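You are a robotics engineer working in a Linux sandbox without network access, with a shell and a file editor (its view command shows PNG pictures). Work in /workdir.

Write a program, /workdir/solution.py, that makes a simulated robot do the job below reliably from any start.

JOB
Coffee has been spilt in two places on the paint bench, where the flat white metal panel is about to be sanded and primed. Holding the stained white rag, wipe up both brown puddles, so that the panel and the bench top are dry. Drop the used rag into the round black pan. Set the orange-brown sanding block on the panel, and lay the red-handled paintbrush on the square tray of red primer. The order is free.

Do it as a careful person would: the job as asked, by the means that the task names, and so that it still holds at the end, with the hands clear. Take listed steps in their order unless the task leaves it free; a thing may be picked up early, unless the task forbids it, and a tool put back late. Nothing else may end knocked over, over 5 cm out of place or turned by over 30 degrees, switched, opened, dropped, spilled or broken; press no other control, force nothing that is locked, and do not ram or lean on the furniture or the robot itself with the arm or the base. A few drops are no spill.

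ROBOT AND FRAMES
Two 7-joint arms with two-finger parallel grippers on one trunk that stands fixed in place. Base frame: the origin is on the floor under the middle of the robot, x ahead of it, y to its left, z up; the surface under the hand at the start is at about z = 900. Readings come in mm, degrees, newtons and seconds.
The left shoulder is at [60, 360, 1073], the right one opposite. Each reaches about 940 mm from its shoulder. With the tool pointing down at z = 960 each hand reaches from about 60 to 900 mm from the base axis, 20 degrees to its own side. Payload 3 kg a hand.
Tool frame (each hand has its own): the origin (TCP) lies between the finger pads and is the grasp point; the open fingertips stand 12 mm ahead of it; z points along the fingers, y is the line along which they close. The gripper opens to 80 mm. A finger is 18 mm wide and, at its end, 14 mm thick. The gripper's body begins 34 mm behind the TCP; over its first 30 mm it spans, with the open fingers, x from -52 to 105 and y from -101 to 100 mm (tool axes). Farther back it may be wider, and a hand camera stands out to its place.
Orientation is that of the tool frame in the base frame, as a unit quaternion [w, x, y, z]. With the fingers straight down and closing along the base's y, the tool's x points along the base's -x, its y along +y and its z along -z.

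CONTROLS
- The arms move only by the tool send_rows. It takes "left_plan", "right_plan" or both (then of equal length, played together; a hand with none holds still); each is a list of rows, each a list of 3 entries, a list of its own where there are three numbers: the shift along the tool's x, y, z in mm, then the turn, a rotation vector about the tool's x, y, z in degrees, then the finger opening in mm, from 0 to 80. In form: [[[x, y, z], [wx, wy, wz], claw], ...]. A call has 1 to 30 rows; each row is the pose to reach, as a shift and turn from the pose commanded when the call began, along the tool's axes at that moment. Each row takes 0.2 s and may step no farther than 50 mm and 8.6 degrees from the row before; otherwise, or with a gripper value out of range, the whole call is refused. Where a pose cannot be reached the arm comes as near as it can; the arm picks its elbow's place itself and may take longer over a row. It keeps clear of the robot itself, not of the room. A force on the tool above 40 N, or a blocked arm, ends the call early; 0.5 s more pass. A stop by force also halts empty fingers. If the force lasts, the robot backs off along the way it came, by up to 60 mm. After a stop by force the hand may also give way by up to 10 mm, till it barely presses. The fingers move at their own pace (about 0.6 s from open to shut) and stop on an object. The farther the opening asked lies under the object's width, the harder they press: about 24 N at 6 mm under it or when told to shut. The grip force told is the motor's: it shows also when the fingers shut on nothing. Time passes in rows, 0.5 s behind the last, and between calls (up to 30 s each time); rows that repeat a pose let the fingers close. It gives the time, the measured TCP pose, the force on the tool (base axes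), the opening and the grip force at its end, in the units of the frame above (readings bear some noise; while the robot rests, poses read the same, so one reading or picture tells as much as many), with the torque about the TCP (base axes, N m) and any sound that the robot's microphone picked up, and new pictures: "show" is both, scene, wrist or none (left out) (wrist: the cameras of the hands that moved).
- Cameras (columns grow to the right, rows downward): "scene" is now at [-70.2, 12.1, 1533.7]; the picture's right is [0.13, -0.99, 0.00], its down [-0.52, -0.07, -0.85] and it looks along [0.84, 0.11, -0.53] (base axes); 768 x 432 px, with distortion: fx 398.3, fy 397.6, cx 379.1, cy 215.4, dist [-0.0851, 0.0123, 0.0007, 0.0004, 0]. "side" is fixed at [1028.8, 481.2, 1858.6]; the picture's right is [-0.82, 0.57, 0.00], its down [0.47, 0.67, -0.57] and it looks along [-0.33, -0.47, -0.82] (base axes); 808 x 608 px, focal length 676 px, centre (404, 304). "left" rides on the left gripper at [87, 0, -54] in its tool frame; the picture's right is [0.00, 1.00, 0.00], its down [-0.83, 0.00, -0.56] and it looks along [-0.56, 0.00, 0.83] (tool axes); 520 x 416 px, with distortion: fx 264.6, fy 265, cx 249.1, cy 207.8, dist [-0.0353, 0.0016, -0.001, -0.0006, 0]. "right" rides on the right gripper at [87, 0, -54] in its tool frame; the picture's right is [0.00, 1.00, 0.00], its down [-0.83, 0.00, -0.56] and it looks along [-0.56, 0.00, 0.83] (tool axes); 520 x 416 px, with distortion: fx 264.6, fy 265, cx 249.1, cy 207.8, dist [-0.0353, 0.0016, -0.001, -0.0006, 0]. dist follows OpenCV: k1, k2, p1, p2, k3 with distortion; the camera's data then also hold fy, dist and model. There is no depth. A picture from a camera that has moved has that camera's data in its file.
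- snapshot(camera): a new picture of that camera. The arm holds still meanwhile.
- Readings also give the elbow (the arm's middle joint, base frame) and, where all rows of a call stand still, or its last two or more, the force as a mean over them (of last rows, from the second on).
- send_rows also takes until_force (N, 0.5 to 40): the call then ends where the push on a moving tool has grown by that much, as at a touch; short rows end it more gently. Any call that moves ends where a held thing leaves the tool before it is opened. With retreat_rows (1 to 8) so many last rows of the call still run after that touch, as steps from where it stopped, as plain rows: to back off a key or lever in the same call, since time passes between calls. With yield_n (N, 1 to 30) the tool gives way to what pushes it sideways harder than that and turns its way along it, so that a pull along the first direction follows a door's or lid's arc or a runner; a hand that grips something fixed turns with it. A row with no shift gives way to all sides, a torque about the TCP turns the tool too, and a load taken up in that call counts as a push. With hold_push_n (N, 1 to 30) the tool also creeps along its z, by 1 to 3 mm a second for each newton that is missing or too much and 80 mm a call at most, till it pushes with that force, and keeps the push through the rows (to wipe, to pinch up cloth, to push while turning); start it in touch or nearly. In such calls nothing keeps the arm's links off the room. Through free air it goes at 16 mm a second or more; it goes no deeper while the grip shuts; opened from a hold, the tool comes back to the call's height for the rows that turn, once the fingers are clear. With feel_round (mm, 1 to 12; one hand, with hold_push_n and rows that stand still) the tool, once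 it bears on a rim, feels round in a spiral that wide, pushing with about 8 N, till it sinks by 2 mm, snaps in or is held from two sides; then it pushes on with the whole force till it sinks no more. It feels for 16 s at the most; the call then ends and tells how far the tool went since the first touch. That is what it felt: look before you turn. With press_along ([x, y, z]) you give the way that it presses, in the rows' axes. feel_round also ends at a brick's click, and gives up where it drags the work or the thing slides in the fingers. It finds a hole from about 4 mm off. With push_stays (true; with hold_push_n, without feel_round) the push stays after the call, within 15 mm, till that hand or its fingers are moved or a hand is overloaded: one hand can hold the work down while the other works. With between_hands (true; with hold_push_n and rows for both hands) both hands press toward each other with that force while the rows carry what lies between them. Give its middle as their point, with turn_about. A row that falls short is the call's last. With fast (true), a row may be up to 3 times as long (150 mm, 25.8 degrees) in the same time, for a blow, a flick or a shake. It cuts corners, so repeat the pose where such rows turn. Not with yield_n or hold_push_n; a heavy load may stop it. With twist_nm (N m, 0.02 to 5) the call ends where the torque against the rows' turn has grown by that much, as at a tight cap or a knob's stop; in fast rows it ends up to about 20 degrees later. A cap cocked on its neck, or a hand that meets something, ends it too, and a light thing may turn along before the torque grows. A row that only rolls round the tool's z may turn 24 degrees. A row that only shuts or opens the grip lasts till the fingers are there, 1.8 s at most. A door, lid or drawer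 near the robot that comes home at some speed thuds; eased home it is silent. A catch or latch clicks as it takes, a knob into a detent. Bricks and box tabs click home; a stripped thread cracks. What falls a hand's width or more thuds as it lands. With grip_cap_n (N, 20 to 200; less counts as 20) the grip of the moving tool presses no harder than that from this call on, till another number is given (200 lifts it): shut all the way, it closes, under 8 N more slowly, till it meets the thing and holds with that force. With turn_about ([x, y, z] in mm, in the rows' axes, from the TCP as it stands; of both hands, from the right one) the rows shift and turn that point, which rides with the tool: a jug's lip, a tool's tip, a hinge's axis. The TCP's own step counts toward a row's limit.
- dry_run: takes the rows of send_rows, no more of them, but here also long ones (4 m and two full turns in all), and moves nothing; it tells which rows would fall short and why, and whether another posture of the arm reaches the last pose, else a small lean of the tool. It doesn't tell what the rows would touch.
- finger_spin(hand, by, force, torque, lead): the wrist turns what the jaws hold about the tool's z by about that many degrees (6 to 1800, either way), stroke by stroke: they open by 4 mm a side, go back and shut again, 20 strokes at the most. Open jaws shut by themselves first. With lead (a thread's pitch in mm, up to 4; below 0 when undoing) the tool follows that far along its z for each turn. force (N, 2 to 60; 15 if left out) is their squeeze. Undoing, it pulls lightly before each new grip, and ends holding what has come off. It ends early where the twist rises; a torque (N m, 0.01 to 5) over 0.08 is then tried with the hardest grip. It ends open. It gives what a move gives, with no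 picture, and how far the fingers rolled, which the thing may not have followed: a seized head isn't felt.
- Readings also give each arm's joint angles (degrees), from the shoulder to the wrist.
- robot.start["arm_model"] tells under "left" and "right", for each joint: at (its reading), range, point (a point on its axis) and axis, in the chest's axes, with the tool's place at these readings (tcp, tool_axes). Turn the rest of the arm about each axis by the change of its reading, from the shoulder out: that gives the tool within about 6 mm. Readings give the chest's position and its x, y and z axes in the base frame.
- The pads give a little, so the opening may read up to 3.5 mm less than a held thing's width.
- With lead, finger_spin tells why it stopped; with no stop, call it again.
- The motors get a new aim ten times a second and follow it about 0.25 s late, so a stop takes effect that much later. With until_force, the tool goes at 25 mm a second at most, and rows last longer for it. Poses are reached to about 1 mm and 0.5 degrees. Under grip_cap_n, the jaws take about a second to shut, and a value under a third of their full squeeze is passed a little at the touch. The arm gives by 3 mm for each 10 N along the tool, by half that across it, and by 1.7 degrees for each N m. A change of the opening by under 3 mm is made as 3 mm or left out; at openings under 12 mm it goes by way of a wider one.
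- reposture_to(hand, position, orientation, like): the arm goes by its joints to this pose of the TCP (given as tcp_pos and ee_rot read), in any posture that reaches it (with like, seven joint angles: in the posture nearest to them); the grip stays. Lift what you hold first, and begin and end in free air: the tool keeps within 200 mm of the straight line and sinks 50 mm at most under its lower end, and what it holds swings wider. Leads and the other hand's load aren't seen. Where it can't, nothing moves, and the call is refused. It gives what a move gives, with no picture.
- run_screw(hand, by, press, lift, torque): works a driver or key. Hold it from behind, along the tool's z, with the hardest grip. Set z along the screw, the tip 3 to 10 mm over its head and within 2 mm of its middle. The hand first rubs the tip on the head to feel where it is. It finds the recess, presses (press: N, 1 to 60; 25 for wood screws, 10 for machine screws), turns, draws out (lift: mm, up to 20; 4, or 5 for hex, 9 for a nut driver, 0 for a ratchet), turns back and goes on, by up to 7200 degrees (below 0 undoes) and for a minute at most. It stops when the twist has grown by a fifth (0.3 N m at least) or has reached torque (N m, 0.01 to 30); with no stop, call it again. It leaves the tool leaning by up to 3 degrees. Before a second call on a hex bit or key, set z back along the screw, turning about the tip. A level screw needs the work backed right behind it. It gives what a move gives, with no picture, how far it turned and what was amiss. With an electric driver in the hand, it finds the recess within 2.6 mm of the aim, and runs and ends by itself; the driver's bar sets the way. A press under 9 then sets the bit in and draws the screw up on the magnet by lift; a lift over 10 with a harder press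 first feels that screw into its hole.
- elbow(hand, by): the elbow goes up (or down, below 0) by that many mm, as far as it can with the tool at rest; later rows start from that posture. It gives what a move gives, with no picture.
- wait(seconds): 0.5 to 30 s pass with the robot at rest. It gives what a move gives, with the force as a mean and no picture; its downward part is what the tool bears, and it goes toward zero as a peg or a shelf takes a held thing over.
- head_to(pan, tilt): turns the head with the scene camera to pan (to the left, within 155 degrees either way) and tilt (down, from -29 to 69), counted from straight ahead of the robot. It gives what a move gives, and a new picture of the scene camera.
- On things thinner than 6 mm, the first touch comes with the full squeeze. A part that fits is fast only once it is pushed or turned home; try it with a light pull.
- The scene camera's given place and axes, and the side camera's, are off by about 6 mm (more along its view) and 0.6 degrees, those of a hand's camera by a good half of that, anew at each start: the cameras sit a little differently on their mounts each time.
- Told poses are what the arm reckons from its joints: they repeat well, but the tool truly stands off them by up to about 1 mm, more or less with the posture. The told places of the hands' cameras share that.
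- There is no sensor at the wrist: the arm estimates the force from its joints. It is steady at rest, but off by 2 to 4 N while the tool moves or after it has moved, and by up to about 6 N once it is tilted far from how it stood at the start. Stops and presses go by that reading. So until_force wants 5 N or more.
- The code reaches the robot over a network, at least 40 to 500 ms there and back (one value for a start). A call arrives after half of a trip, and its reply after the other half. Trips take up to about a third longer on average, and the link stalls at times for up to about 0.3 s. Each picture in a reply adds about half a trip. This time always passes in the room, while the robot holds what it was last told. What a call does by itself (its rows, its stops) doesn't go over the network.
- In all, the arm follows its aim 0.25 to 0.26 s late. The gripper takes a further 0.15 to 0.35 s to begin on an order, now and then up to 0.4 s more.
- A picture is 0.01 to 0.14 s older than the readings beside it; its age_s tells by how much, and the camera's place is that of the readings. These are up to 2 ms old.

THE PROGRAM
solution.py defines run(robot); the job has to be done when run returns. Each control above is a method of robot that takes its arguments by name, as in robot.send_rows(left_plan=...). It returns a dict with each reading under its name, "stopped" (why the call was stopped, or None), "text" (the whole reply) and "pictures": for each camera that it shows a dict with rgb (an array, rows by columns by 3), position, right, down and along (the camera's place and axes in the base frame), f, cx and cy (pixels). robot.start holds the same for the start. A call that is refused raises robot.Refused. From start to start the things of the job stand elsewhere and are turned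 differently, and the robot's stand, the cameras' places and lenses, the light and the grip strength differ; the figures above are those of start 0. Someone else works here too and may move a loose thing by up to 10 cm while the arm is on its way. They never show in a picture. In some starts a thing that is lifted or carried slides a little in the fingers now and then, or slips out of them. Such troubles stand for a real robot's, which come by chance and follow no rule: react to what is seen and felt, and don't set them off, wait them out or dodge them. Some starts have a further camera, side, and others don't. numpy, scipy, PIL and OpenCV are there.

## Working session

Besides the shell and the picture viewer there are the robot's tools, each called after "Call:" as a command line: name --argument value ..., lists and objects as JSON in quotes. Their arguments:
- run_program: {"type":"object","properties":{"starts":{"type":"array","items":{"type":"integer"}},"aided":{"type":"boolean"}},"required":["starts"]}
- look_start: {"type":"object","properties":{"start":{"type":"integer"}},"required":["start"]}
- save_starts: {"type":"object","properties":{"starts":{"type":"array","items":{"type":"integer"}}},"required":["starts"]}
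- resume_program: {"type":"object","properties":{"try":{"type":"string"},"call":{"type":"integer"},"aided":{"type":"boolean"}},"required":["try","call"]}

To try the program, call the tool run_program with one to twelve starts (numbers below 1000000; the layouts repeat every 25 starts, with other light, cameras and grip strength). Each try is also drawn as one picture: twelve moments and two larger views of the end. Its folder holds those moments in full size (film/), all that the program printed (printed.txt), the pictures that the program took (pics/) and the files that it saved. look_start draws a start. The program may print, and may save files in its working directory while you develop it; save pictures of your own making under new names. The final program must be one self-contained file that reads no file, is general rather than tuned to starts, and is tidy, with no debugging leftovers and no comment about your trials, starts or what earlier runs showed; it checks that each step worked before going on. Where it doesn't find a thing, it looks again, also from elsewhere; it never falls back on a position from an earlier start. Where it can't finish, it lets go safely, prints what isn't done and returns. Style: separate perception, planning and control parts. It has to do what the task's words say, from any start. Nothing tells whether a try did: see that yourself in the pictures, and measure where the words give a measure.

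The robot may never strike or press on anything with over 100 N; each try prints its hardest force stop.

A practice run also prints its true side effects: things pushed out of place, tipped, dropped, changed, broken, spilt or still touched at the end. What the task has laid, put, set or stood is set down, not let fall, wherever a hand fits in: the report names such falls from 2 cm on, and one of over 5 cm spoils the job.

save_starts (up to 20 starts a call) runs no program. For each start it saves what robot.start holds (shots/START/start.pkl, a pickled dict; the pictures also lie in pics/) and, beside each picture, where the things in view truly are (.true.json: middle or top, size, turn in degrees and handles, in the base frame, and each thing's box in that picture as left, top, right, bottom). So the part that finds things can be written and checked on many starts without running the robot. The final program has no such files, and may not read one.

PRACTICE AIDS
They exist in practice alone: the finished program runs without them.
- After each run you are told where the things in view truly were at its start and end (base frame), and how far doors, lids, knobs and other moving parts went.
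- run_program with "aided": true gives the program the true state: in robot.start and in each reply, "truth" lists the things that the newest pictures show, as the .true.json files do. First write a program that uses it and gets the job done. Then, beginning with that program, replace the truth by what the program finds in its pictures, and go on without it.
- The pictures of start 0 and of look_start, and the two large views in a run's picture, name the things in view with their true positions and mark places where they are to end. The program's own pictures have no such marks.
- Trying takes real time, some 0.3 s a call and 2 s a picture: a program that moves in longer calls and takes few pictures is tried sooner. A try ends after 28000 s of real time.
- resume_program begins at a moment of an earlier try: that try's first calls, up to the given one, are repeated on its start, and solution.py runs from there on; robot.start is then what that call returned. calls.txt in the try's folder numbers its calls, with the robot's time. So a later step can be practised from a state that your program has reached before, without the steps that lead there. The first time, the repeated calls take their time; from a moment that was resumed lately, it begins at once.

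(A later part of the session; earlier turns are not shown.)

View /workdir/scratch/m1.png

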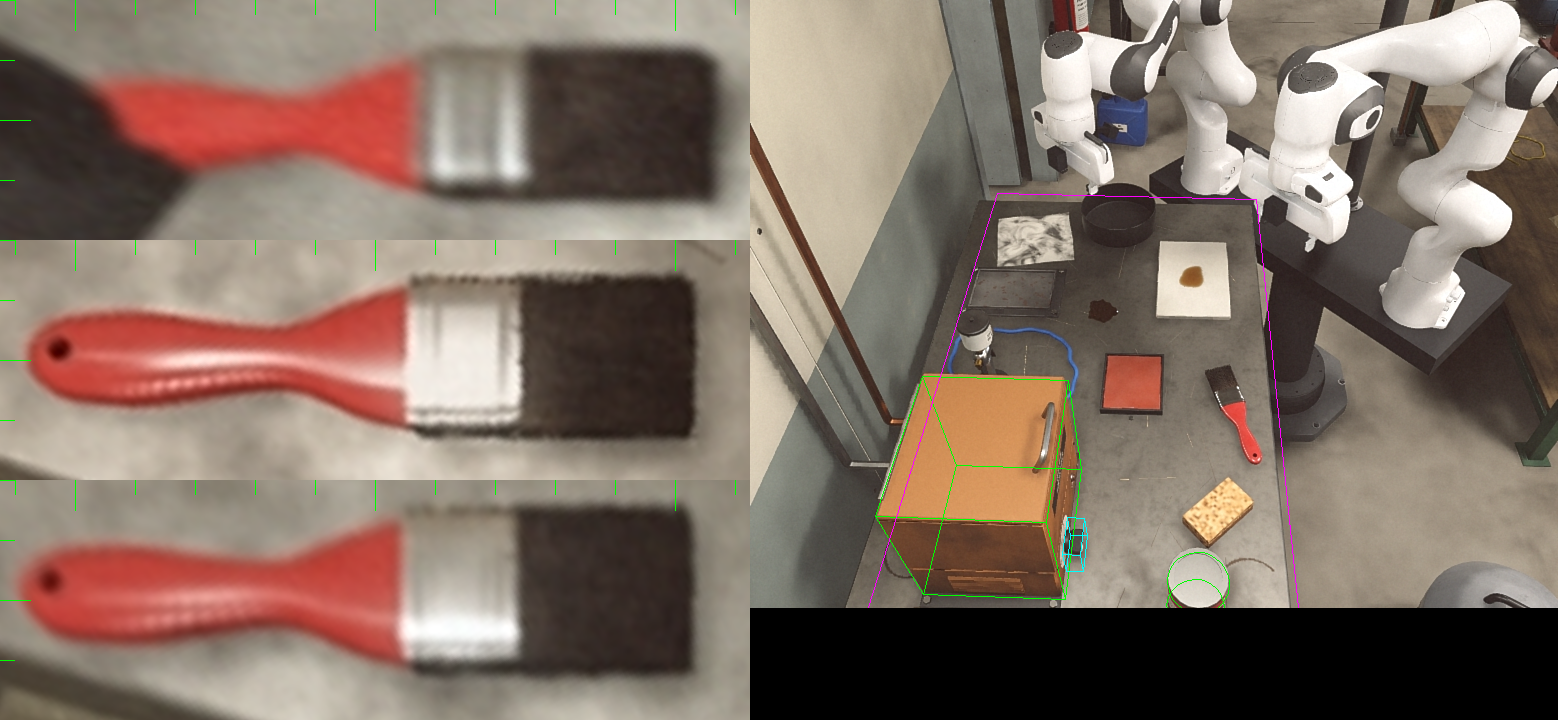

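View /workdir/scratch/m2.png

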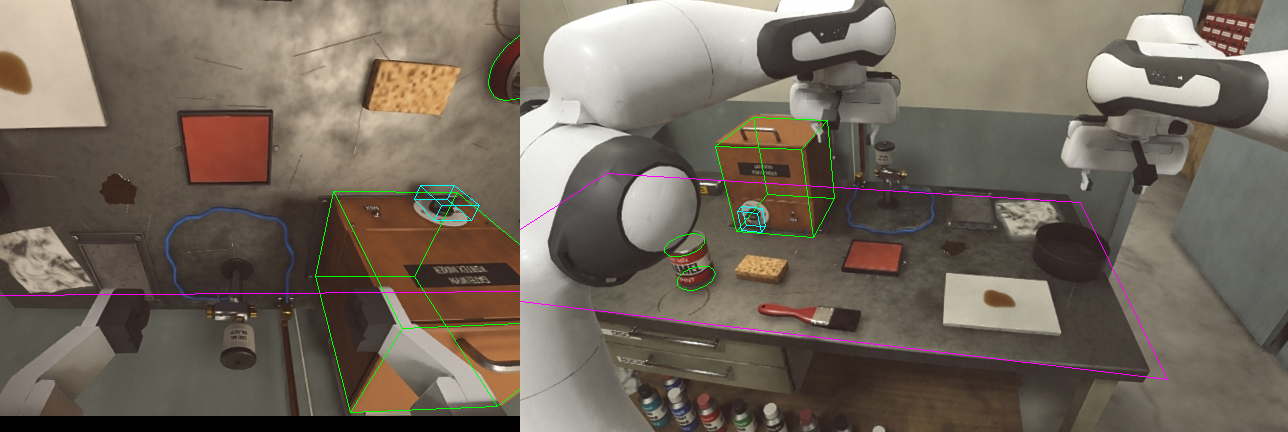

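```bash
cd /workdir; cat > src/a_geometry.py <<'E'
"""Wipe up two coffee puddles, bin the rag, and put the paintbrush and the sanding block in place.

Parts: geometry (shared), perception (pictures to things), planning (things to hand poses),
control (hand poses to robot calls) and the job (steps, checks and retries).
Lengths are in mm, angles in degrees and forces in newtons, all in the base frame.
"""
import itertools
import math
from dataclasses import dataclass, replace

import cv2
import numpy as np
from scipy import ndimage
from scipy.spatial import ConvexHull
from scipy.spatial.transform import Rotation

SIDES = ("left", "right")
BENCH_Z = 900.0


class Trouble(Exception):
    """A step did not go as planned."""


# ======================================================================================
# Geometry
# ======================================================================================

@dataclass(frozen=True)
class Shape:
    """An upright box or cylinder; `extras` are further boxes (length, width, z from, z to)."""
    name: str
    length: float
    width: float
    height: float
    round: bool = False
    extras: tuple = ()

    def outline(self, grow=0.0):
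        if self.round:
            return ring(self.length / 2 + grow, 24)
        half = np.array([self.length, self.width]) / 2 + grow
        return half * [[1, 1], [-1, 1], [-1, -1], [1, -1]]


RAG = Shape("rag", 176, 176, 4)
PAN = Shape("pan", 180, 180, 60, round=True)
PANEL = Shape("panel", 240, 160, 12)
TRAY = Shape("tray", 140, 120, 16)
BLOCK = Shape("sanding block", 110, 62, 30)
BRUSH = Shape("paintbrush", 220, 51, 17)
CAN = Shape("paint can", 90, 90, 100, round=True, extras=((100, 100, 0, 108),))
MIXER = Shape("paint mixer", 232, 232, 260, extras=((294, 294, 20, 92), (256, 256, 0, 315)))
JOB_SHAPES = (RAG, PAN, PANEL, TRAY, BLOCK, BRUSH)


@dataclass(frozen=True)
class Thing:
    """A shape at a place: the middle of its underside and the heading of its long axis."""
    shape: Shape
    xy: np.ndarray
    yaw: float = 0.0
    base: float = BENCH_Z

    @property
    def top(self):
        return self.base + self.shape.height

    def to_world(self, local):
        return self.xy + turned(local, self.yaw)

    def to_local(self, xy):
        return turned(np.asarray(xy) - self.xy, -self.yaw)

    def outline(self, grow=0.0):
        return self.to_world(self.shape.outline(grow))

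    def corners(self, grow=0.0):
        outline = self.outline(grow)
        return np.vstack([at_height(outline, self.base - grow), at_height(outline, self.top + grow)])

    def distance(self, points):
        """Signed distance from points (..., 3) to the thing."""
        return solid_distance(self.shape, self.to_local(points[..., :2]), points[..., 2] - self.base)

    def margin(self, xy):
        """How far points (..., 2) lie inside the footprint."""
        return -flat_distance(self.to_local(xy), self.shape.length, self.shape.width, self.shape.round)


def flat_distance(xy, length, width, is_round):
    if is_round:
        return np.linalg.norm(xy, axis=-1) - length / 2
    dx, dy = np.abs(xy[..., 0]) - length / 2, np.abs(xy[..., 1]) - width / 2
    return np.hypot(np.maximum(dx, 0), np.maximum(dy, 0)) + np.minimum(np.maximum(dx, dy), 0)


def solid_distance(shape, xy, z):
    nearest = np.inf
    for length, width, low, high in ((shape.length, shape.width, 0, shape.height),) + shape.extras:
        flat, upright = flat_distance(xy, length, width, shape.round), np.maximum(z - high, low - z)
        outside = np.hypot(np.maximum(flat, 0), np.maximum(upright, 0))
        nearest = np.minimum(nearest, outside + np.minimum(np.maximum(flat, upright), 0))
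    return nearest


def heading(degrees):
    angle = np.radians(degrees)
    return np.stack([np.cos(angle), np.sin(angle)], -1)


def bearing(xy):
    return np.degrees(np.arctan2(xy[..., 1], xy[..., 0]))


def turned(xy, degrees):
    xy, angle = np.asarray(xy, float), np.radians(degrees)
    cos, sin = np.cos(angle), np.sin(angle)
    return np.stack([cos * xy[..., 0] - sin * xy[..., 1], sin * xy[..., 0] + cos * xy[..., 1]], -1)


def wrapped(degrees, period=360.0):
    return (degrees + period / 2) % period - period / 2


def ring(radius, count):
    return radius * heading(np.arange(count) * 360.0 / count)


def unit(vectors):
    return vectors / np.maximum(np.linalg.norm(vectors, axis=-1, keepdims=True), 1e-9)


def apart(a, b):
    return float(np.linalg.norm(np.asarray(a) - b))


def at_height(xy, z):
    xy = np.asarray(xy, float)
    return np.concatenate([xy, np.broadcast_to(z, xy.shape[:-1])[..., None]], -1)


def combinations(*choices):
    """Every combination of the choices, as one array per choice."""
    return [grid.ravel().astype(float) for grid in np.meshgrid(*choices, indexing="ij")]


# A hand pose is [x, y, z, yaw, lean x, lean y]: the tool points down, is turned by yaw (not
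# wrapped, so that it follows the last joint), and then leans its fingers toward (lean x, lean y).
TOOL_DOWN = np.diag([-1.0, 1.0, -1.0])


def make_poses(position, yaw, lean):
    return np.column_stack([position, yaw, lean])


def tool_axes(poses):
    """Rotation matrices (..., 3, 3) of hand poses (..., 6)."""
    flat = np.asarray(poses, float).reshape(-1, 6)
    zero = np.zeros(len(flat))
    lean = Rotation.from_rotvec(np.column_stack([flat[:, 5], -flat[:, 4], zero]), degrees=True)
    turn = Rotation.from_rotvec(np.column_stack([zero, zero, flat[:, 3]]), degrees=True)
    return ((lean * turn).as_matrix() @ TOOL_DOWN).reshape(np.shape(poses)[:-1] + (3, 3))


def pose_from_axes(position, axes):
    fingers = axes[:, 2]
    lean = unit(fingers[:2]) * math.degrees(math.acos(np.clip(-fingers[2], -1, 1)))
    level = TOOL_DOWN @ tool_axes([0, 0, 0, 0, *lean]).T @ axes @ TOOL_DOWN
    return np.array([*position, bearing(level[:2, 0]), *lean])


def shifted(poses, offset):
    moved = np.array(poses, float)
    moved[..., :3] += offset
    return moved


def raised(poses, height):
    return shifted(poses, [0, 0, height])


def backed_off(poses, distance):
    return shifted(poses, -distance * tool_axes(poses)[..., 2])


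# The hand as boxes in its tool frame: (x range, y range, z range).
HAND_BOXES = (((-21, 21), (-101, 101), (-108, -34)),
              ((74, 110), (-16, 16), (-82, -47)),
              ((21, 80), (-6, 6), (-100, -68)),
              ((-52, -30), (-18, 18), (-84, -44)))
CAMERA_AT = np.array([87.0, 0.0, -54.0])
CAMERA_AXES = np.array([[0, 1, 0], [-0.826, 0, -0.563], [-0.563, 0, 0.826]])


def finger_boxes(opening):
    inner = opening / 2
    return [((-9, 9), (sign * (inner + near), sign * (inner + far)), depth)
            for sign in (-1, 1) for near, far, depth in ((0, 14, (-8, 12)), (7, 27, (-34, -8)))]


def box_points(box, spacing=math.inf):
    """Points along the edges of a box."""
    axes = [np.linspace(low, high, max(1, math.ceil(abs(high - low) / spacing)) + 1) for low, high in box]
    points = np.array(list(itertools.product(*axes)))
    on_face = sum(np.isin(points[:, i], box[i]).astype(int) for i in range(3))
    return points[on_face >= 2]


def tip_drop(poses, opening):
    """How far the lowest corner of the fingers lies under the tool's origin."""
    corners = np.vstack([box_points(box) for box in finger_boxes(opening)])
    return -(tool_axes(poses)[..., 2, :] @ corners.T).min(-1)


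@dataclass(frozen=True)
class Load:
    """What a hand holds: its shape, and where the tool sits on it."""
    shape: Shape
    height: float
    along: float = 0.0
    tilt: float = 0.0
    flip: float = 0.0
    hangs: bool = False

    def place(self, poses):
        """Middle, heading and underside of the load for hand poses (..., 6)."""
        yaw = poses[..., 3] - self.flip
        return poses[..., :2] - self.along * heading(yaw), yaw, poses[..., 2] - self.height

    def thing(self, pose):
        xy, yaw, base = self.place(pose)
        return Thing(self.shape, xy, float(yaw), float(base))


def holding_poses(xy, yaw, base, height, along, tilt, flip):
    """Hand poses that hold a level thing `along` its long axis, tilted about the closing line."""
    yaw, base, height, along, tilt, flip = np.broadcast_arrays(
        np.atleast_1d(yaw), base, height, along, tilt, flip)
    axis = heading(yaw)
    return make_poses(at_height(xy + along[:, None] * axis, base + height), yaw + flip, tilt[:, None] * axis)

E
cat > src/c_planning.py <<'E'

# ======================================================================================
# Planning
# ======================================================================================

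BLOCKED = 1e4
APPROACH = 100.0


class World:
    """The things as last seen, and the room that is known to be free round them."""

    def __init__(self, free_places):
        self.things = {}
        self.free_places = list(free_places)
        self.bench_points = []
        self._fence()

    def __getitem__(self, shape):
        return self.things[shape.name]

    def __contains__(self, shape):
        return shape.name in self.things

    def note(self, thing):
        self.things[thing.shape.name] = thing
        if thing.shape in JOB_SHAPES:
            self.free_places.append(thing.xy)
        self.bench_points.extend(thing.outline(-thing.shape.width / 8))
        self._fence()

    def forget(self, shape):
        self.things.pop(shape.name, None)

    def _fence(self):
        self._room = ConvexHull(np.vstack([xy + ring(140, 12) for xy in self.free_places])).equations
        self._bench = ConvexHull(self.bench_points).equations if self.bench_points else None

    def room_margin(self, xy):
        return -(xy @ self._room[:, :2].T + self._room[:, 2]).max(-1)

    def bench_margin(self, xy):
        """How far points lie inside the part of the bench that the things span."""
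        return -(xy @ self._bench[:, :2].T + self._bench[:, 2]).max(-1)

    def distance(self, points, skip=()):
        nearest = np.full(points.shape[:-1], np.inf)
        for thing in self.things.values():
            if thing.shape.name not in skip:
                nearest = np.minimum(nearest, thing.distance(points))
        return nearest


class Arm:
    """Reach and joint limits of one arm, reckoned for the posture with the elbow up."""
    FOREARM_KINK = math.radians(12.1)

    def __init__(self, side, start):
        model = start["arm_model"][side]
        points, tcp = np.array(model["point"], float), np.array(model["tcp"], float)
        last_axis = np.array(model["axis"][6], float)
        self.side = side
        self.sign = 1.0 if side == "left" else -1.0
        self.shoulder = np.array(start["chest position"]) + points[0] @ np.array(start["chest axes"])
        self.upper, self.fore = apart(points[3], points[1]), apart(points[5], points[3])
        self.tool_length = abs((tcp - points[5]) @ last_axis)
        self.wrist_offset = float(np.linalg.norm(np.cross(tcp - points[5], last_axis)))
        self.roll_range = model["range"][6]

    def azimuth(self, xy):
        return bearing(xy - self.shoulder[:2])

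    def span(self, xy):
        return apart(xy, self.shoulder[:2])

    def unwound(self, poses, roll=None):
        """The same poses with the yaw that the last joint can take, or the one nearest to `roll`."""
        poses = np.array(poses, float)
        middle = self.azimuth(poses[..., :2]) + self.sign * (np.mean(self.roll_range) if roll is None else roll)
        poses[..., 3] = middle + wrapped(poses[..., 3] - middle)
        return poses

    def posture(self, poses, axes):
        """Elbow, wrist, the wrist's bend and the last joint's angle."""
        fingers = axes[:, :, 2]
        hub = poses[:, :3] - self.tool_length * fingers
        forearm = at_height(unit(hub[:, :2] - self.shoulder[:2]), 0.0)
        for _ in range(4):
            back = -unit(forearm - (forearm * fingers).sum(1, keepdims=True) * fingers)
            wrist = hub + self.wrist_offset * back
            line = wrist - self.shoulder
            stretch = np.linalg.norm(line, axis=1)
            level = at_height(unit(line[:, :2]), 0.0)
            rise = np.arcsin(line[:, 2] / stretch)
            sweep = (stretch ** 2 + self.upper ** 2 - self.fore ** 2) / (2 * stretch * self.upper)
            pitch = rise + np.arccos(np.clip(sweep, -1, 1))
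            elbow = self.shoulder + self.upper * (np.cos(pitch)[:, None] * level + np.outer(np.sin(pitch), [0, 0, 1]))
            pitch = np.arcsin(unit(wrist - elbow)[:, 2]) - self.FOREARM_KINK
            forearm = np.cos(pitch)[:, None] * level + np.outer(np.sin(pitch), [0, 0, 1])
        bend = np.degrees(np.arccos(np.clip((forearm * fingers).sum(1), -1, 1)))
        bend *= np.sign((np.cross(forearm, fingers) * np.cross(level, [0, 0, -1.0])).sum(1))
        twist = np.degrees(np.arctan2((back * axes[:, :, 1]).sum(1), (back * axes[:, :, 0]).sum(1)))
        plain = poses[:, 3] - self.azimuth(poses[:, :2])
        return elbow, wrist, bend, self.sign * (plain + wrapped(twist - plain))

    def strain(self, wrist, bend, roll):
        stretch = np.linalg.norm(wrist - self.shoulder, axis=1)
        slack = self.upper + self.fore - stretch
        play = np.minimum(roll - self.roll_range[0], self.roll_range[1] - roll)
        return (shortfall(slack, 7, 35) + shortfall(stretch, 235, 290)
                + shortfall(bend, 12, 32) + shortfall(play, 8, 25))

    def rest_pose(self):
        ahead = self.shoulder + [300, self.sign * 30, 230]
        return np.array([*ahead, 0.0, 0.0, 0.0])


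def shortfall(value, least, enough):
    """Cost: 0 from `enough` on, 1 at `least`, and prohibitive below it."""
    lack = np.clip((enough - value) / (enough - least), 0, None)
    return np.where(lack > 1, BLOCKED * lack, lack ** 2)


def travel(poses, start):
    change = np.abs(poses - start)
    return change[..., :3].sum(-1) / 4000 + change[..., 3] / 900 + change[..., 4:].sum(-1) / 600


def cheapest(cost, what):
    best = int(np.argmin(cost))
    if not cost[best] < BLOCKED:
        raise Trouble(f"no way to {what}")
    return best


class Planner:
    """Chooses poses and paths for one arm."""
    BODY = np.vstack([box_points(box, 26) for box in HAND_BOXES])
    FLANGE = np.array([[0, 0, -135, 48], [0, 0, -175, 50], [0, 0, -215, 58], [0, 0, -255, 55],
                       [48, 48, -122, 22], [48, -48, -122, 22]], float)

    def __init__(self, arm, world):
        self.arm, self.world = arm, world

    def cost(self, poses, opening, load=None, touch=(), enough=25.0):
        """Strain and nearness to things; fingers and load may touch the bench and `touch`, if given."""
        poses = np.atleast_2d(poses)
        axes = tool_axes(poses)
        elbow, wrist, bend, roll = self.arm.posture(poses, axes)
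        cost = self.arm.strain(wrist, bend, roll)
        fit = np.flatnonzero(cost < BLOCKED)
        for part in np.array_split(fit, len(fit) // 1500 + 1):
            cost[part] += self._nearness(poses[part], axes[part], elbow[part], wrist[part],
                                         opening, load, touch, enough)
        return cost

    def _nearness(self, poses, axes, elbow, wrist, opening, load, touch, enough):
        def placed(points):
            return poses[:, None, :3] + np.einsum("nij,kj->nki", axes, points)

        def gap(points, skip=(), bench=True):
            distance = self.world.distance(points, skip)
            return np.minimum(distance, points[..., 2] - BENCH_Z) if bench else distance

        names = [shape.name for shape in touch]
        body, flange = placed(self.BODY), placed(self.FLANGE[:, :3])
        forearm = wrist[:, None] + np.linspace(0, 1, 8)[:, None] * (elbow - wrist)[:, None]
        links = np.minimum((gap(flange) - self.FLANGE[:, 3]).min(1), gap(forearm).min(1) - 75)
        room = np.minimum(self.world.room_margin(body[..., :2]).min(1),
                          (self.world.room_margin(flange[..., :2]) - self.FLANGE[:, 3]).min(1))
        fingers = placed(np.vstack([box_points(box) for box in finger_boxes(opening)]))
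        cost = (shortfall(np.minimum(gap(body).min(1), links), 4, enough) + shortfall(room, 0, 20)
                + shortfall(gap(fingers, names, not touch).min(1), 3, 12))
        if load is not None:
            xy, yaw, base = load.place(poses)
            cost += shortfall(self.world.bench_margin(xy), -12, 0)
            if not (load.hangs and touch):
                outline = load.shape.outline()
                rim = np.vstack([outline + share * (np.roll(outline, 1, 0) - outline)
                                 for share in np.arange(0, 1, 1 if load.shape.round else 0.125)])
                under = at_height(xy[:, None] + turned(rim, yaw[:, None]), base[:, None])
                least = -45 if load.hangs else 3
                cost += shortfall(gap(under, names, not touch).min(1), least, 14)
        return cost

    def route(self, start, goal, opening, load=None):
        """Waypoints from start to goal: straight if that is clear, else over or round what is in the way."""
        def detour(pose, height, inward):
            via = shifted(pose, [*(-inward * heading(self.arm.azimuth(pose[:2]))), 0])
            via[2] = max(via[2], height)
            return via

        top = max(start[2], goal[2])
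        routes = [[goal]]
        for rise, first, last in itertools.product((0, 35, 80, 150), (0, 70, 170), (0, 70, 170)):
            leave, arrive = detour(start, top + rise, first), detour(goal, top + rise, last)
            routes.append([leave, arrive, goal])
            if load is None or load.hangs:
                routes.append([leave, np.r_[(leave[:4] + arrive[:4]) / 2, 0, 0], arrive, goal])
        ends = self.cost([start, goal], opening, load, enough=35)
        allowance = 1.05 * ends.max() if ends.max() >= BLOCKED else 0.0
        costs = []
        for waypoints in routes:
            legs = list(zip([start] + waypoints, waypoints))
            samples = np.vstack([np.linspace(a, b, 3 + int(60 * travel(b, a) + apart(a[:3], b[:3]) / 25))
                                 for a, b in legs])
            along = self.cost(samples, opening, load, enough=35)
            worst = along.max() if along.max() > allowance else along[along < BLOCKED].max(initial=1.0)
            costs.append(worst + np.minimum(along, 3).mean() + sum(travel(b, a) for a, b in legs))
            if len(costs) == 1 and worst <= min(ends.max(), 1.0) + 0.05:
                break
        return routes[cheapest(np.array(costs), "get there")]

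    def attitudes(self, xy, leans, step=15, sideways=(0,)):
        """Yaws and leans (outward, sideways) for a hand near xy."""
        azimuth = self.arm.azimuth(xy)
        roll, outward, side = combinations(np.arange(*self.arm.roll_range, step), leans, sideways)
        return azimuth + self.arm.sign * roll, turned(np.column_stack([outward, side]), azimuth)

    def viewpoint(self, start, target, radius, opening, load=None, avoid=()):
        """A pose from which the hand's camera sees the disc round `target`, unlike those to avoid."""
        yaw, lean = self.attitudes(target[:2], (-30, -15, 0, 15, 30, 40), step=20)
        aims = [(0, -0.15), (0, -0.35)]
        if load is not None:
            aims += [(0, -0.5), (-0.55, -0.4), (0.55, -0.4), (-0.62, -0.1), (0.62, -0.1)]
        ranges = np.array([2.3, 2.9, 3.7, 4.8]) * max(radius, 100)
        which, aim, distance = combinations(range(len(yaw)), range(len(aims)), ranges)
        which, aim = which.astype(int), aim.astype(int)
        poses = make_poses(np.zeros((len(which), 3)), yaw[which], lean[which])
        axes = tool_axes(poses)
        sight = np.einsum("nij,nj->ni", axes, unit(at_height(aims, 1.0) @ CAMERA_AXES)[aim])
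        camera = target - distance[:, None] * sight
        poses[:, :3] = camera - axes @ CAMERA_AT
        slant = np.degrees(np.arccos(-sight[:, 2]))
        keep = slant < 56
        poses, axes, camera, slant, distance = (a[keep] for a in (poses, axes, camera, slant, distance))
        hidden = self._hidden(poses, axes, camera, target, radius, opening, load)
        cost = 4 * hidden + (slant / 55) ** 2 + distance / 500 + 1.5 * travel(poses, start)
        for earlier in avoid:
            cost += 2 * np.clip(1 - np.linalg.norm(camera - earlier, axis=1) / 160, 0, None)
        shortlist = np.argsort(cost)[:2500]
        cost = cost[shortlist] + self.cost(poses[shortlist], opening, load, enough=50)
        return poses[shortlist[cheapest(cost, "look there")]]

    def _hidden(self, poses, axes, camera, target, radius, opening, load):
        """The share of the disc that is out of the picture or behind the fingers, the load or a tall thing."""
        disc = target + at_height(np.vstack([ring(radius, 10), ring(radius / 2, 5)]), 0.0)
        rays = disc - camera[:, None]
        seen = np.einsum("nki,nij->nkj", rays, axes) @ CAMERA_AXES.T
        u, v = seen[..., 0] / seen[..., 2], seen[..., 1] / seen[..., 2]
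        hidden = (seen[..., 2] <= 0) | (np.abs(u) > 0.88) | (np.abs(v) > 0.72)
        hidden |= (v > 0.24) & (np.abs(u) > opening / 200 - 0.06)
        points = camera[:, None, None] + np.linspace(0.15, 0.9, 7)[:, None] * rays[:, :, None]
        for thing in self.world.things.values():
            if thing.shape.height > 40 and apart(thing.xy, target[:2]) > 30:
                hidden |= (thing.distance(points) < 0).any(-1)
        if load is not None:
            xy, yaw, base = (part[:, None, None] for part in load.place(poses))
            local = turned(points[..., :2] - xy, -yaw)
            hidden |= (solid_distance(load.shape, local, points[..., 2] - base) < 22).any(-1)
        return hidden.mean(1)

    def reach(self, start, points, opening, load=None, touch=(), tip=False, leans=(-20, -10, 0, 10, 20, 30, 40)):
        """The attitude that best serves all the points, as one pose per point.

        With `tip`, the points are for the lowest corner of the fingers.
        """
        points = np.atleast_2d(points)
        yaw, lean = self.attitudes(points[0, :2], leans)
        poses = np.stack([make_poses(np.tile(point, (len(yaw), 1)), yaw, lean) for point in points], 1)
        if tip:
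            poses[..., 2] += tip_drop(poses, opening)
        cost = self.cost(poses.reshape(-1, 6), opening, load, touch).reshape(len(yaw), -1).max(1)
        cost += np.linalg.norm(lean, axis=1) / 60 + travel(poses[:, 0], start)
        return poses[cheapest(cost, "reach there")]

    def _approach_cost(self, poses, opening, touch):
        cost = self.cost(poses, opening, touch=touch, enough=16)
        for distance in (0.3 * APPROACH, 0.65 * APPROACH, APPROACH):
            fit = np.flatnonzero(cost < BLOCKED)
            if len(fit):
                cost[fit] = np.maximum(cost[fit], self.cost(backed_off(poses[fit], distance), opening,
                                                            touch=touch, enough=16))
        return cost

    def pinch(self, start, spots, demerit, floor, opening, touch):
        """A pose that sets both fingertips down on one of the spots; also returns the spot's index."""
        spot, yaw, tilt = combinations(range(len(spots)), np.arange(0, 360, 15), (-20, -10, 0, 10, 18, 25, 31, 37))
        spot = spot.astype(int)
        poses = self.arm.unwound(make_poses(at_height(spots[spot], floor), yaw, -tilt[:, None] * heading(yaw)))
        poses[:, 2] += tip_drop(poses, opening)
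        cost = self._approach_cost(poses, opening, touch)
        best = cheapest(cost + demerit[spot] + np.abs(tilt) / 50 + travel(poses, start), "pinch the rag")
        return poses[best], spot[best]

    def grasp(self, start, thing, support, grips, opening):
        """The grip on a thing with which it can also be set on its support: (pose, load, cost)."""
        (height, along, tilt, flip), demerit = grips
        picks = self.arm.unwound(holding_poses(thing.xy, thing.yaw, thing.base, height, along, tilt, flip))
        cost = self._approach_cost(picks, opening, (thing.shape,)) + demerit + travel(picks, start)
        cost += shortfall(height - tip_drop(picks, opening), 1.5, 1.6)
        choices = []
        for index in np.argsort(cost)[:24]:
            if cost[index] >= min([BLOCKED] + [choice[2] for choice in choices]):
                break
            load = Load(thing.shape, height[index], along[index], tilt[index], flip[index])
            _, place_cost = self._placings(picks[index], load, support, opening)
            choices.append((picks[index], load, cost[index] + place_cost.min()))
        return choices[cheapest(np.array([choice[2] for choice in choices] + [BLOCKED]),
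                                f"take the {thing.shape.name}")]

    def _placings(self, start, load, support, opening):
        turn, shift = combinations(np.arange(0, 360, 15), (0, 15, 28))
        xy = support.xy - shift[:, None] * heading(self.arm.azimuth(support.xy))
        poses = self.arm.unwound(holding_poses(xy, support.yaw + turn, support.top,
                                               load.height, load.along, load.tilt, load.flip))
        touch = (support.shape, load.shape)
        cost = np.maximum.reduce([self.cost(poses, opening, load, touch, enough=16),
                                  self.cost(raised(poses, 35), opening, load, touch, enough=16),
                                  self.cost(backed_off(poses, APPROACH), opening, None, touch, enough=16)])
        askew = np.abs(wrapped(turn, 180))
        return poses, cost + askew / 300 + shift / 35 + travel(poses, start)

    def placing(self, start, load, support, opening):
        """The pose that sets the load on the middle of its support."""
        poses, cost = self._placings(start, load, support, opening)
        return poses[cheapest(cost, f"set the {load.shape.name} on the {support.shape.name}")]

    def slide(self, start, thing, support, grips, opening):
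        """Shut fingertips on a thing's top, drawing it to where it can be taken: (touch pose, shift)."""
        direction, length = combinations(np.arange(0, 360, 22.5), (55, 90, 125))
        shifts = length[:, None] * heading(direction)
        options = []
        for shift in shifts:
            moved = replace(thing, xy=thing.xy + shift)
            swept = np.vstack([at_height(thing.outline() + share * shift, thing.base + 8)
                               for share in np.linspace(0, 1, 6)])
            gaps = self.world.distance(swept, [thing.shape.name]).reshape(6, -1).min(1)
            if gaps[1:].min() < min(gaps[0] + 2, 12) or self.world.bench_margin(moved.xy) < 25:
                continue
            self.world.things[thing.shape.name] = moved
            try:
                ease = self.grasp(start, moved, support, grips, opening)[2]
                options.append((ease + np.linalg.norm(shift) / 200 + float(shortfall(gaps[-1], 0, 40)), shift))
            except Trouble:
                continue
            finally:
                self.world.things[thing.shape.name] = thing
        for _, shift in sorted(options, key=lambda option: option[0]):
            yaw, lean = self.attitudes(thing.xy, (0, 12, 22, 32, 40, 47), sideways=(-15, 0, 15))
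            poses = make_poses(np.tile([*thing.xy, thing.top], (len(yaw), 1)), yaw, lean)
            poses[:, 2] += tip_drop(poses, 0)
            cost = np.maximum.reduce(
                [self._approach_cost(poses, 0, (thing.shape,))]
                + [self.cost(shifted(poses, [*(share * shift), 0]), 0, touch=(thing.shape,)) for share in (0.5, 1)])
            across = np.abs((unit(lean) * heading(yaw + 90)).sum(1)) * np.linalg.norm(lean, axis=1)
            cost += np.linalg.norm(lean, axis=1) / 80 + across / 25 + travel(poses, start)
            if cost.min() < BLOCKED:
                return poses[np.argmin(cost)], shift
        raise Trouble(f"no way to draw the {thing.shape.name} nearer")


def block_grips():
    height, along, tilt, flip = combinations((17, 21), np.arange(-30, 31, 10), np.arange(-30, 31, 7.5), (0, 180))
    return (height, along, tilt, flip), np.abs(along) / 70 + np.abs(tilt) / 60 + (height - 17) / 20


def brush_grips():
    """Across the metal ferrule, near the brush's point of balance, or else across the handle."""
    along, tilt, flip = combinations((28, -62), np.arange(-30, 31, 7.5), (0, 180))
    height = 2.5 + tip_drop(holding_poses(np.zeros(2), 0 * tilt, 0, 0, 0, tilt, flip), 0)
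    return (height, along, tilt, flip), np.abs(tilt) / 60 + np.where(along < 0, 1.0, 0.0)


def wiping_loops(centre, radius, within=None):
    """Loops of points that widen round a puddle and close in again, kept on the thing it lies on."""
    radii = np.array([0.35, 0.7, 1.0, 1.0, 0.65, 0.3]) * radius
    loops = [centre + ring(r, 12) for r in radii]
    if within is not None:
        half = np.array([within.shape.length, within.shape.width]) / 2 - 22
        loops = [within.to_world(np.clip(within.to_local(loop), -half, half)) for loop in loops]
    return loops

E
cat > src/d_control.py <<'E'

# ======================================================================================
# Control
# ======================================================================================

class Rig:
    """The robot's calls, with its latest readings."""

    def __init__(self, robot):
        self.robot = robot
        self.readings = dict(robot.start)

    def call(self, method, **arguments):
        try:
            reply = getattr(self.robot, method)(**arguments)
        except self.robot.Refused as refusal:
            raise Trouble(f"{method} was refused: {refusal}") from refusal
        self.readings.update(reply)
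        return reply

    def tool(self, side):
        w, x, y, z = self.readings[f"{side}_ee_rot"]
        return np.array(self.readings[f"{side}_tcp_pos"], float), Rotation.from_quat([x, y, z, w]).as_matrix()

    def picture(self, camera):
        return self.call("snapshot", camera=camera)["pictures"][camera]

    def turn_head(self, pan, tilt):
        return self.call("head_to", pan=float(pan), tilt=float(tilt))["pictures"]["scene"]


class Hand:
    """Moves one hand through poses and works its fingers."""
    ROWS_A_CALL = 27
    TURN_A_ROW = 7.5

    def __init__(self, rig, arm):
        self.rig, self.arm, self.side = rig, arm, arm.side
        self.asked = min(80.0, self.width)
        self.load = None

    @property
    def pose(self):
        roll = self.rig.readings[f"{self.side}_joint angles"][6]
        return self.arm.unwound(pose_from_axes(*self.rig.tool(self.side)), roll)

    @property
    def width(self):
        return float(self.rig.readings[f"{self.side}_gripper_width"])

    @property
    def lift_force(self):
        return float(self.rig.readings[f"{self.side}_ft_force"][2])

    def _send(self, poses, **options):
        position, axes = self.rig.tool(self.side)
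        poses = np.asarray(poses)
        shifts = (poses[:, :3] - position) @ axes
        turns = Rotation.from_matrix(axes.T @ tool_axes(poses)).as_rotvec(degrees=True)
        rows = [[shift.tolist(), turn.tolist(), self.asked] for shift, turn in zip(shifts, turns)]
        return self.rig.call("send_rows", **{f"{self.side}_plan": rows}, **options)["stopped"]

    def follow(self, waypoints, step=35.0, settle=2, **options):
        """Go through the waypoints at `step` mm a row; returns why the arm stopped early, or None."""
        poses, last = [], self.pose
        for goal in np.atleast_2d(waypoints):
            turn = abs(goal[3] - last[3]) + apart(goal[4:], last[4:])
            rows = max(1, math.ceil(apart(goal[:3], last[:3]) / step), math.ceil(turn / self.TURN_A_ROW))
            poses.extend(np.linspace(last, goal, rows + 1)[1:])
            last = goal
        for first in range(0, len(poses), self.ROWS_A_CALL):
            part = poses[first:first + self.ROWS_A_CALL]
            stopped = self._send(part + [part[-1]] * settle, **options)
            if stopped:
                return stopped
        return None

    def move(self, waypoints, step=35.0):
        """Follow the waypoints through free air, and make sure that the hand got there."""
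        goal = np.atleast_2d(waypoints)[-1]
        stopped = self.follow(waypoints, step)
        if not stopped and apart(self.pose[:3], goal[:3]) > 2.5:
            stopped = self.follow(goal, step)
        if stopped or apart(self.pose[:3], goal[:3]) > 8:
            raise Trouble(f"the {self.side} hand did not get there: {stopped}")

    def feel(self, goal, force):
        """Go slowly toward the goal till something pushes back; returns the distance left."""
        self.follow(goal, step=5.0, settle=0, until_force=force)
        return apart(self.pose[:3], goal[:3])

    def pressing(self, force):
        """Options that keep the hand pushing straight down."""
        down = self.rig.tool(self.side)[1].T @ [0, 0, -1.0]
        return {"hold_push_n": float(np.clip(force, 1, 30)), "press_along": down.tolist()}

    def stay(self, rows, **options):
        still = [[0.0] * 3, [0.0] * 3, self.asked]
        return self.rig.call("send_rows", **{f"{self.side}_plan": [still] * rows}, **options)["stopped"]

    def grip(self, opening, rows=3, **options):
        self.asked = float(opening)
        self.stay(rows, **options)

E
```

```text
(no output)
```

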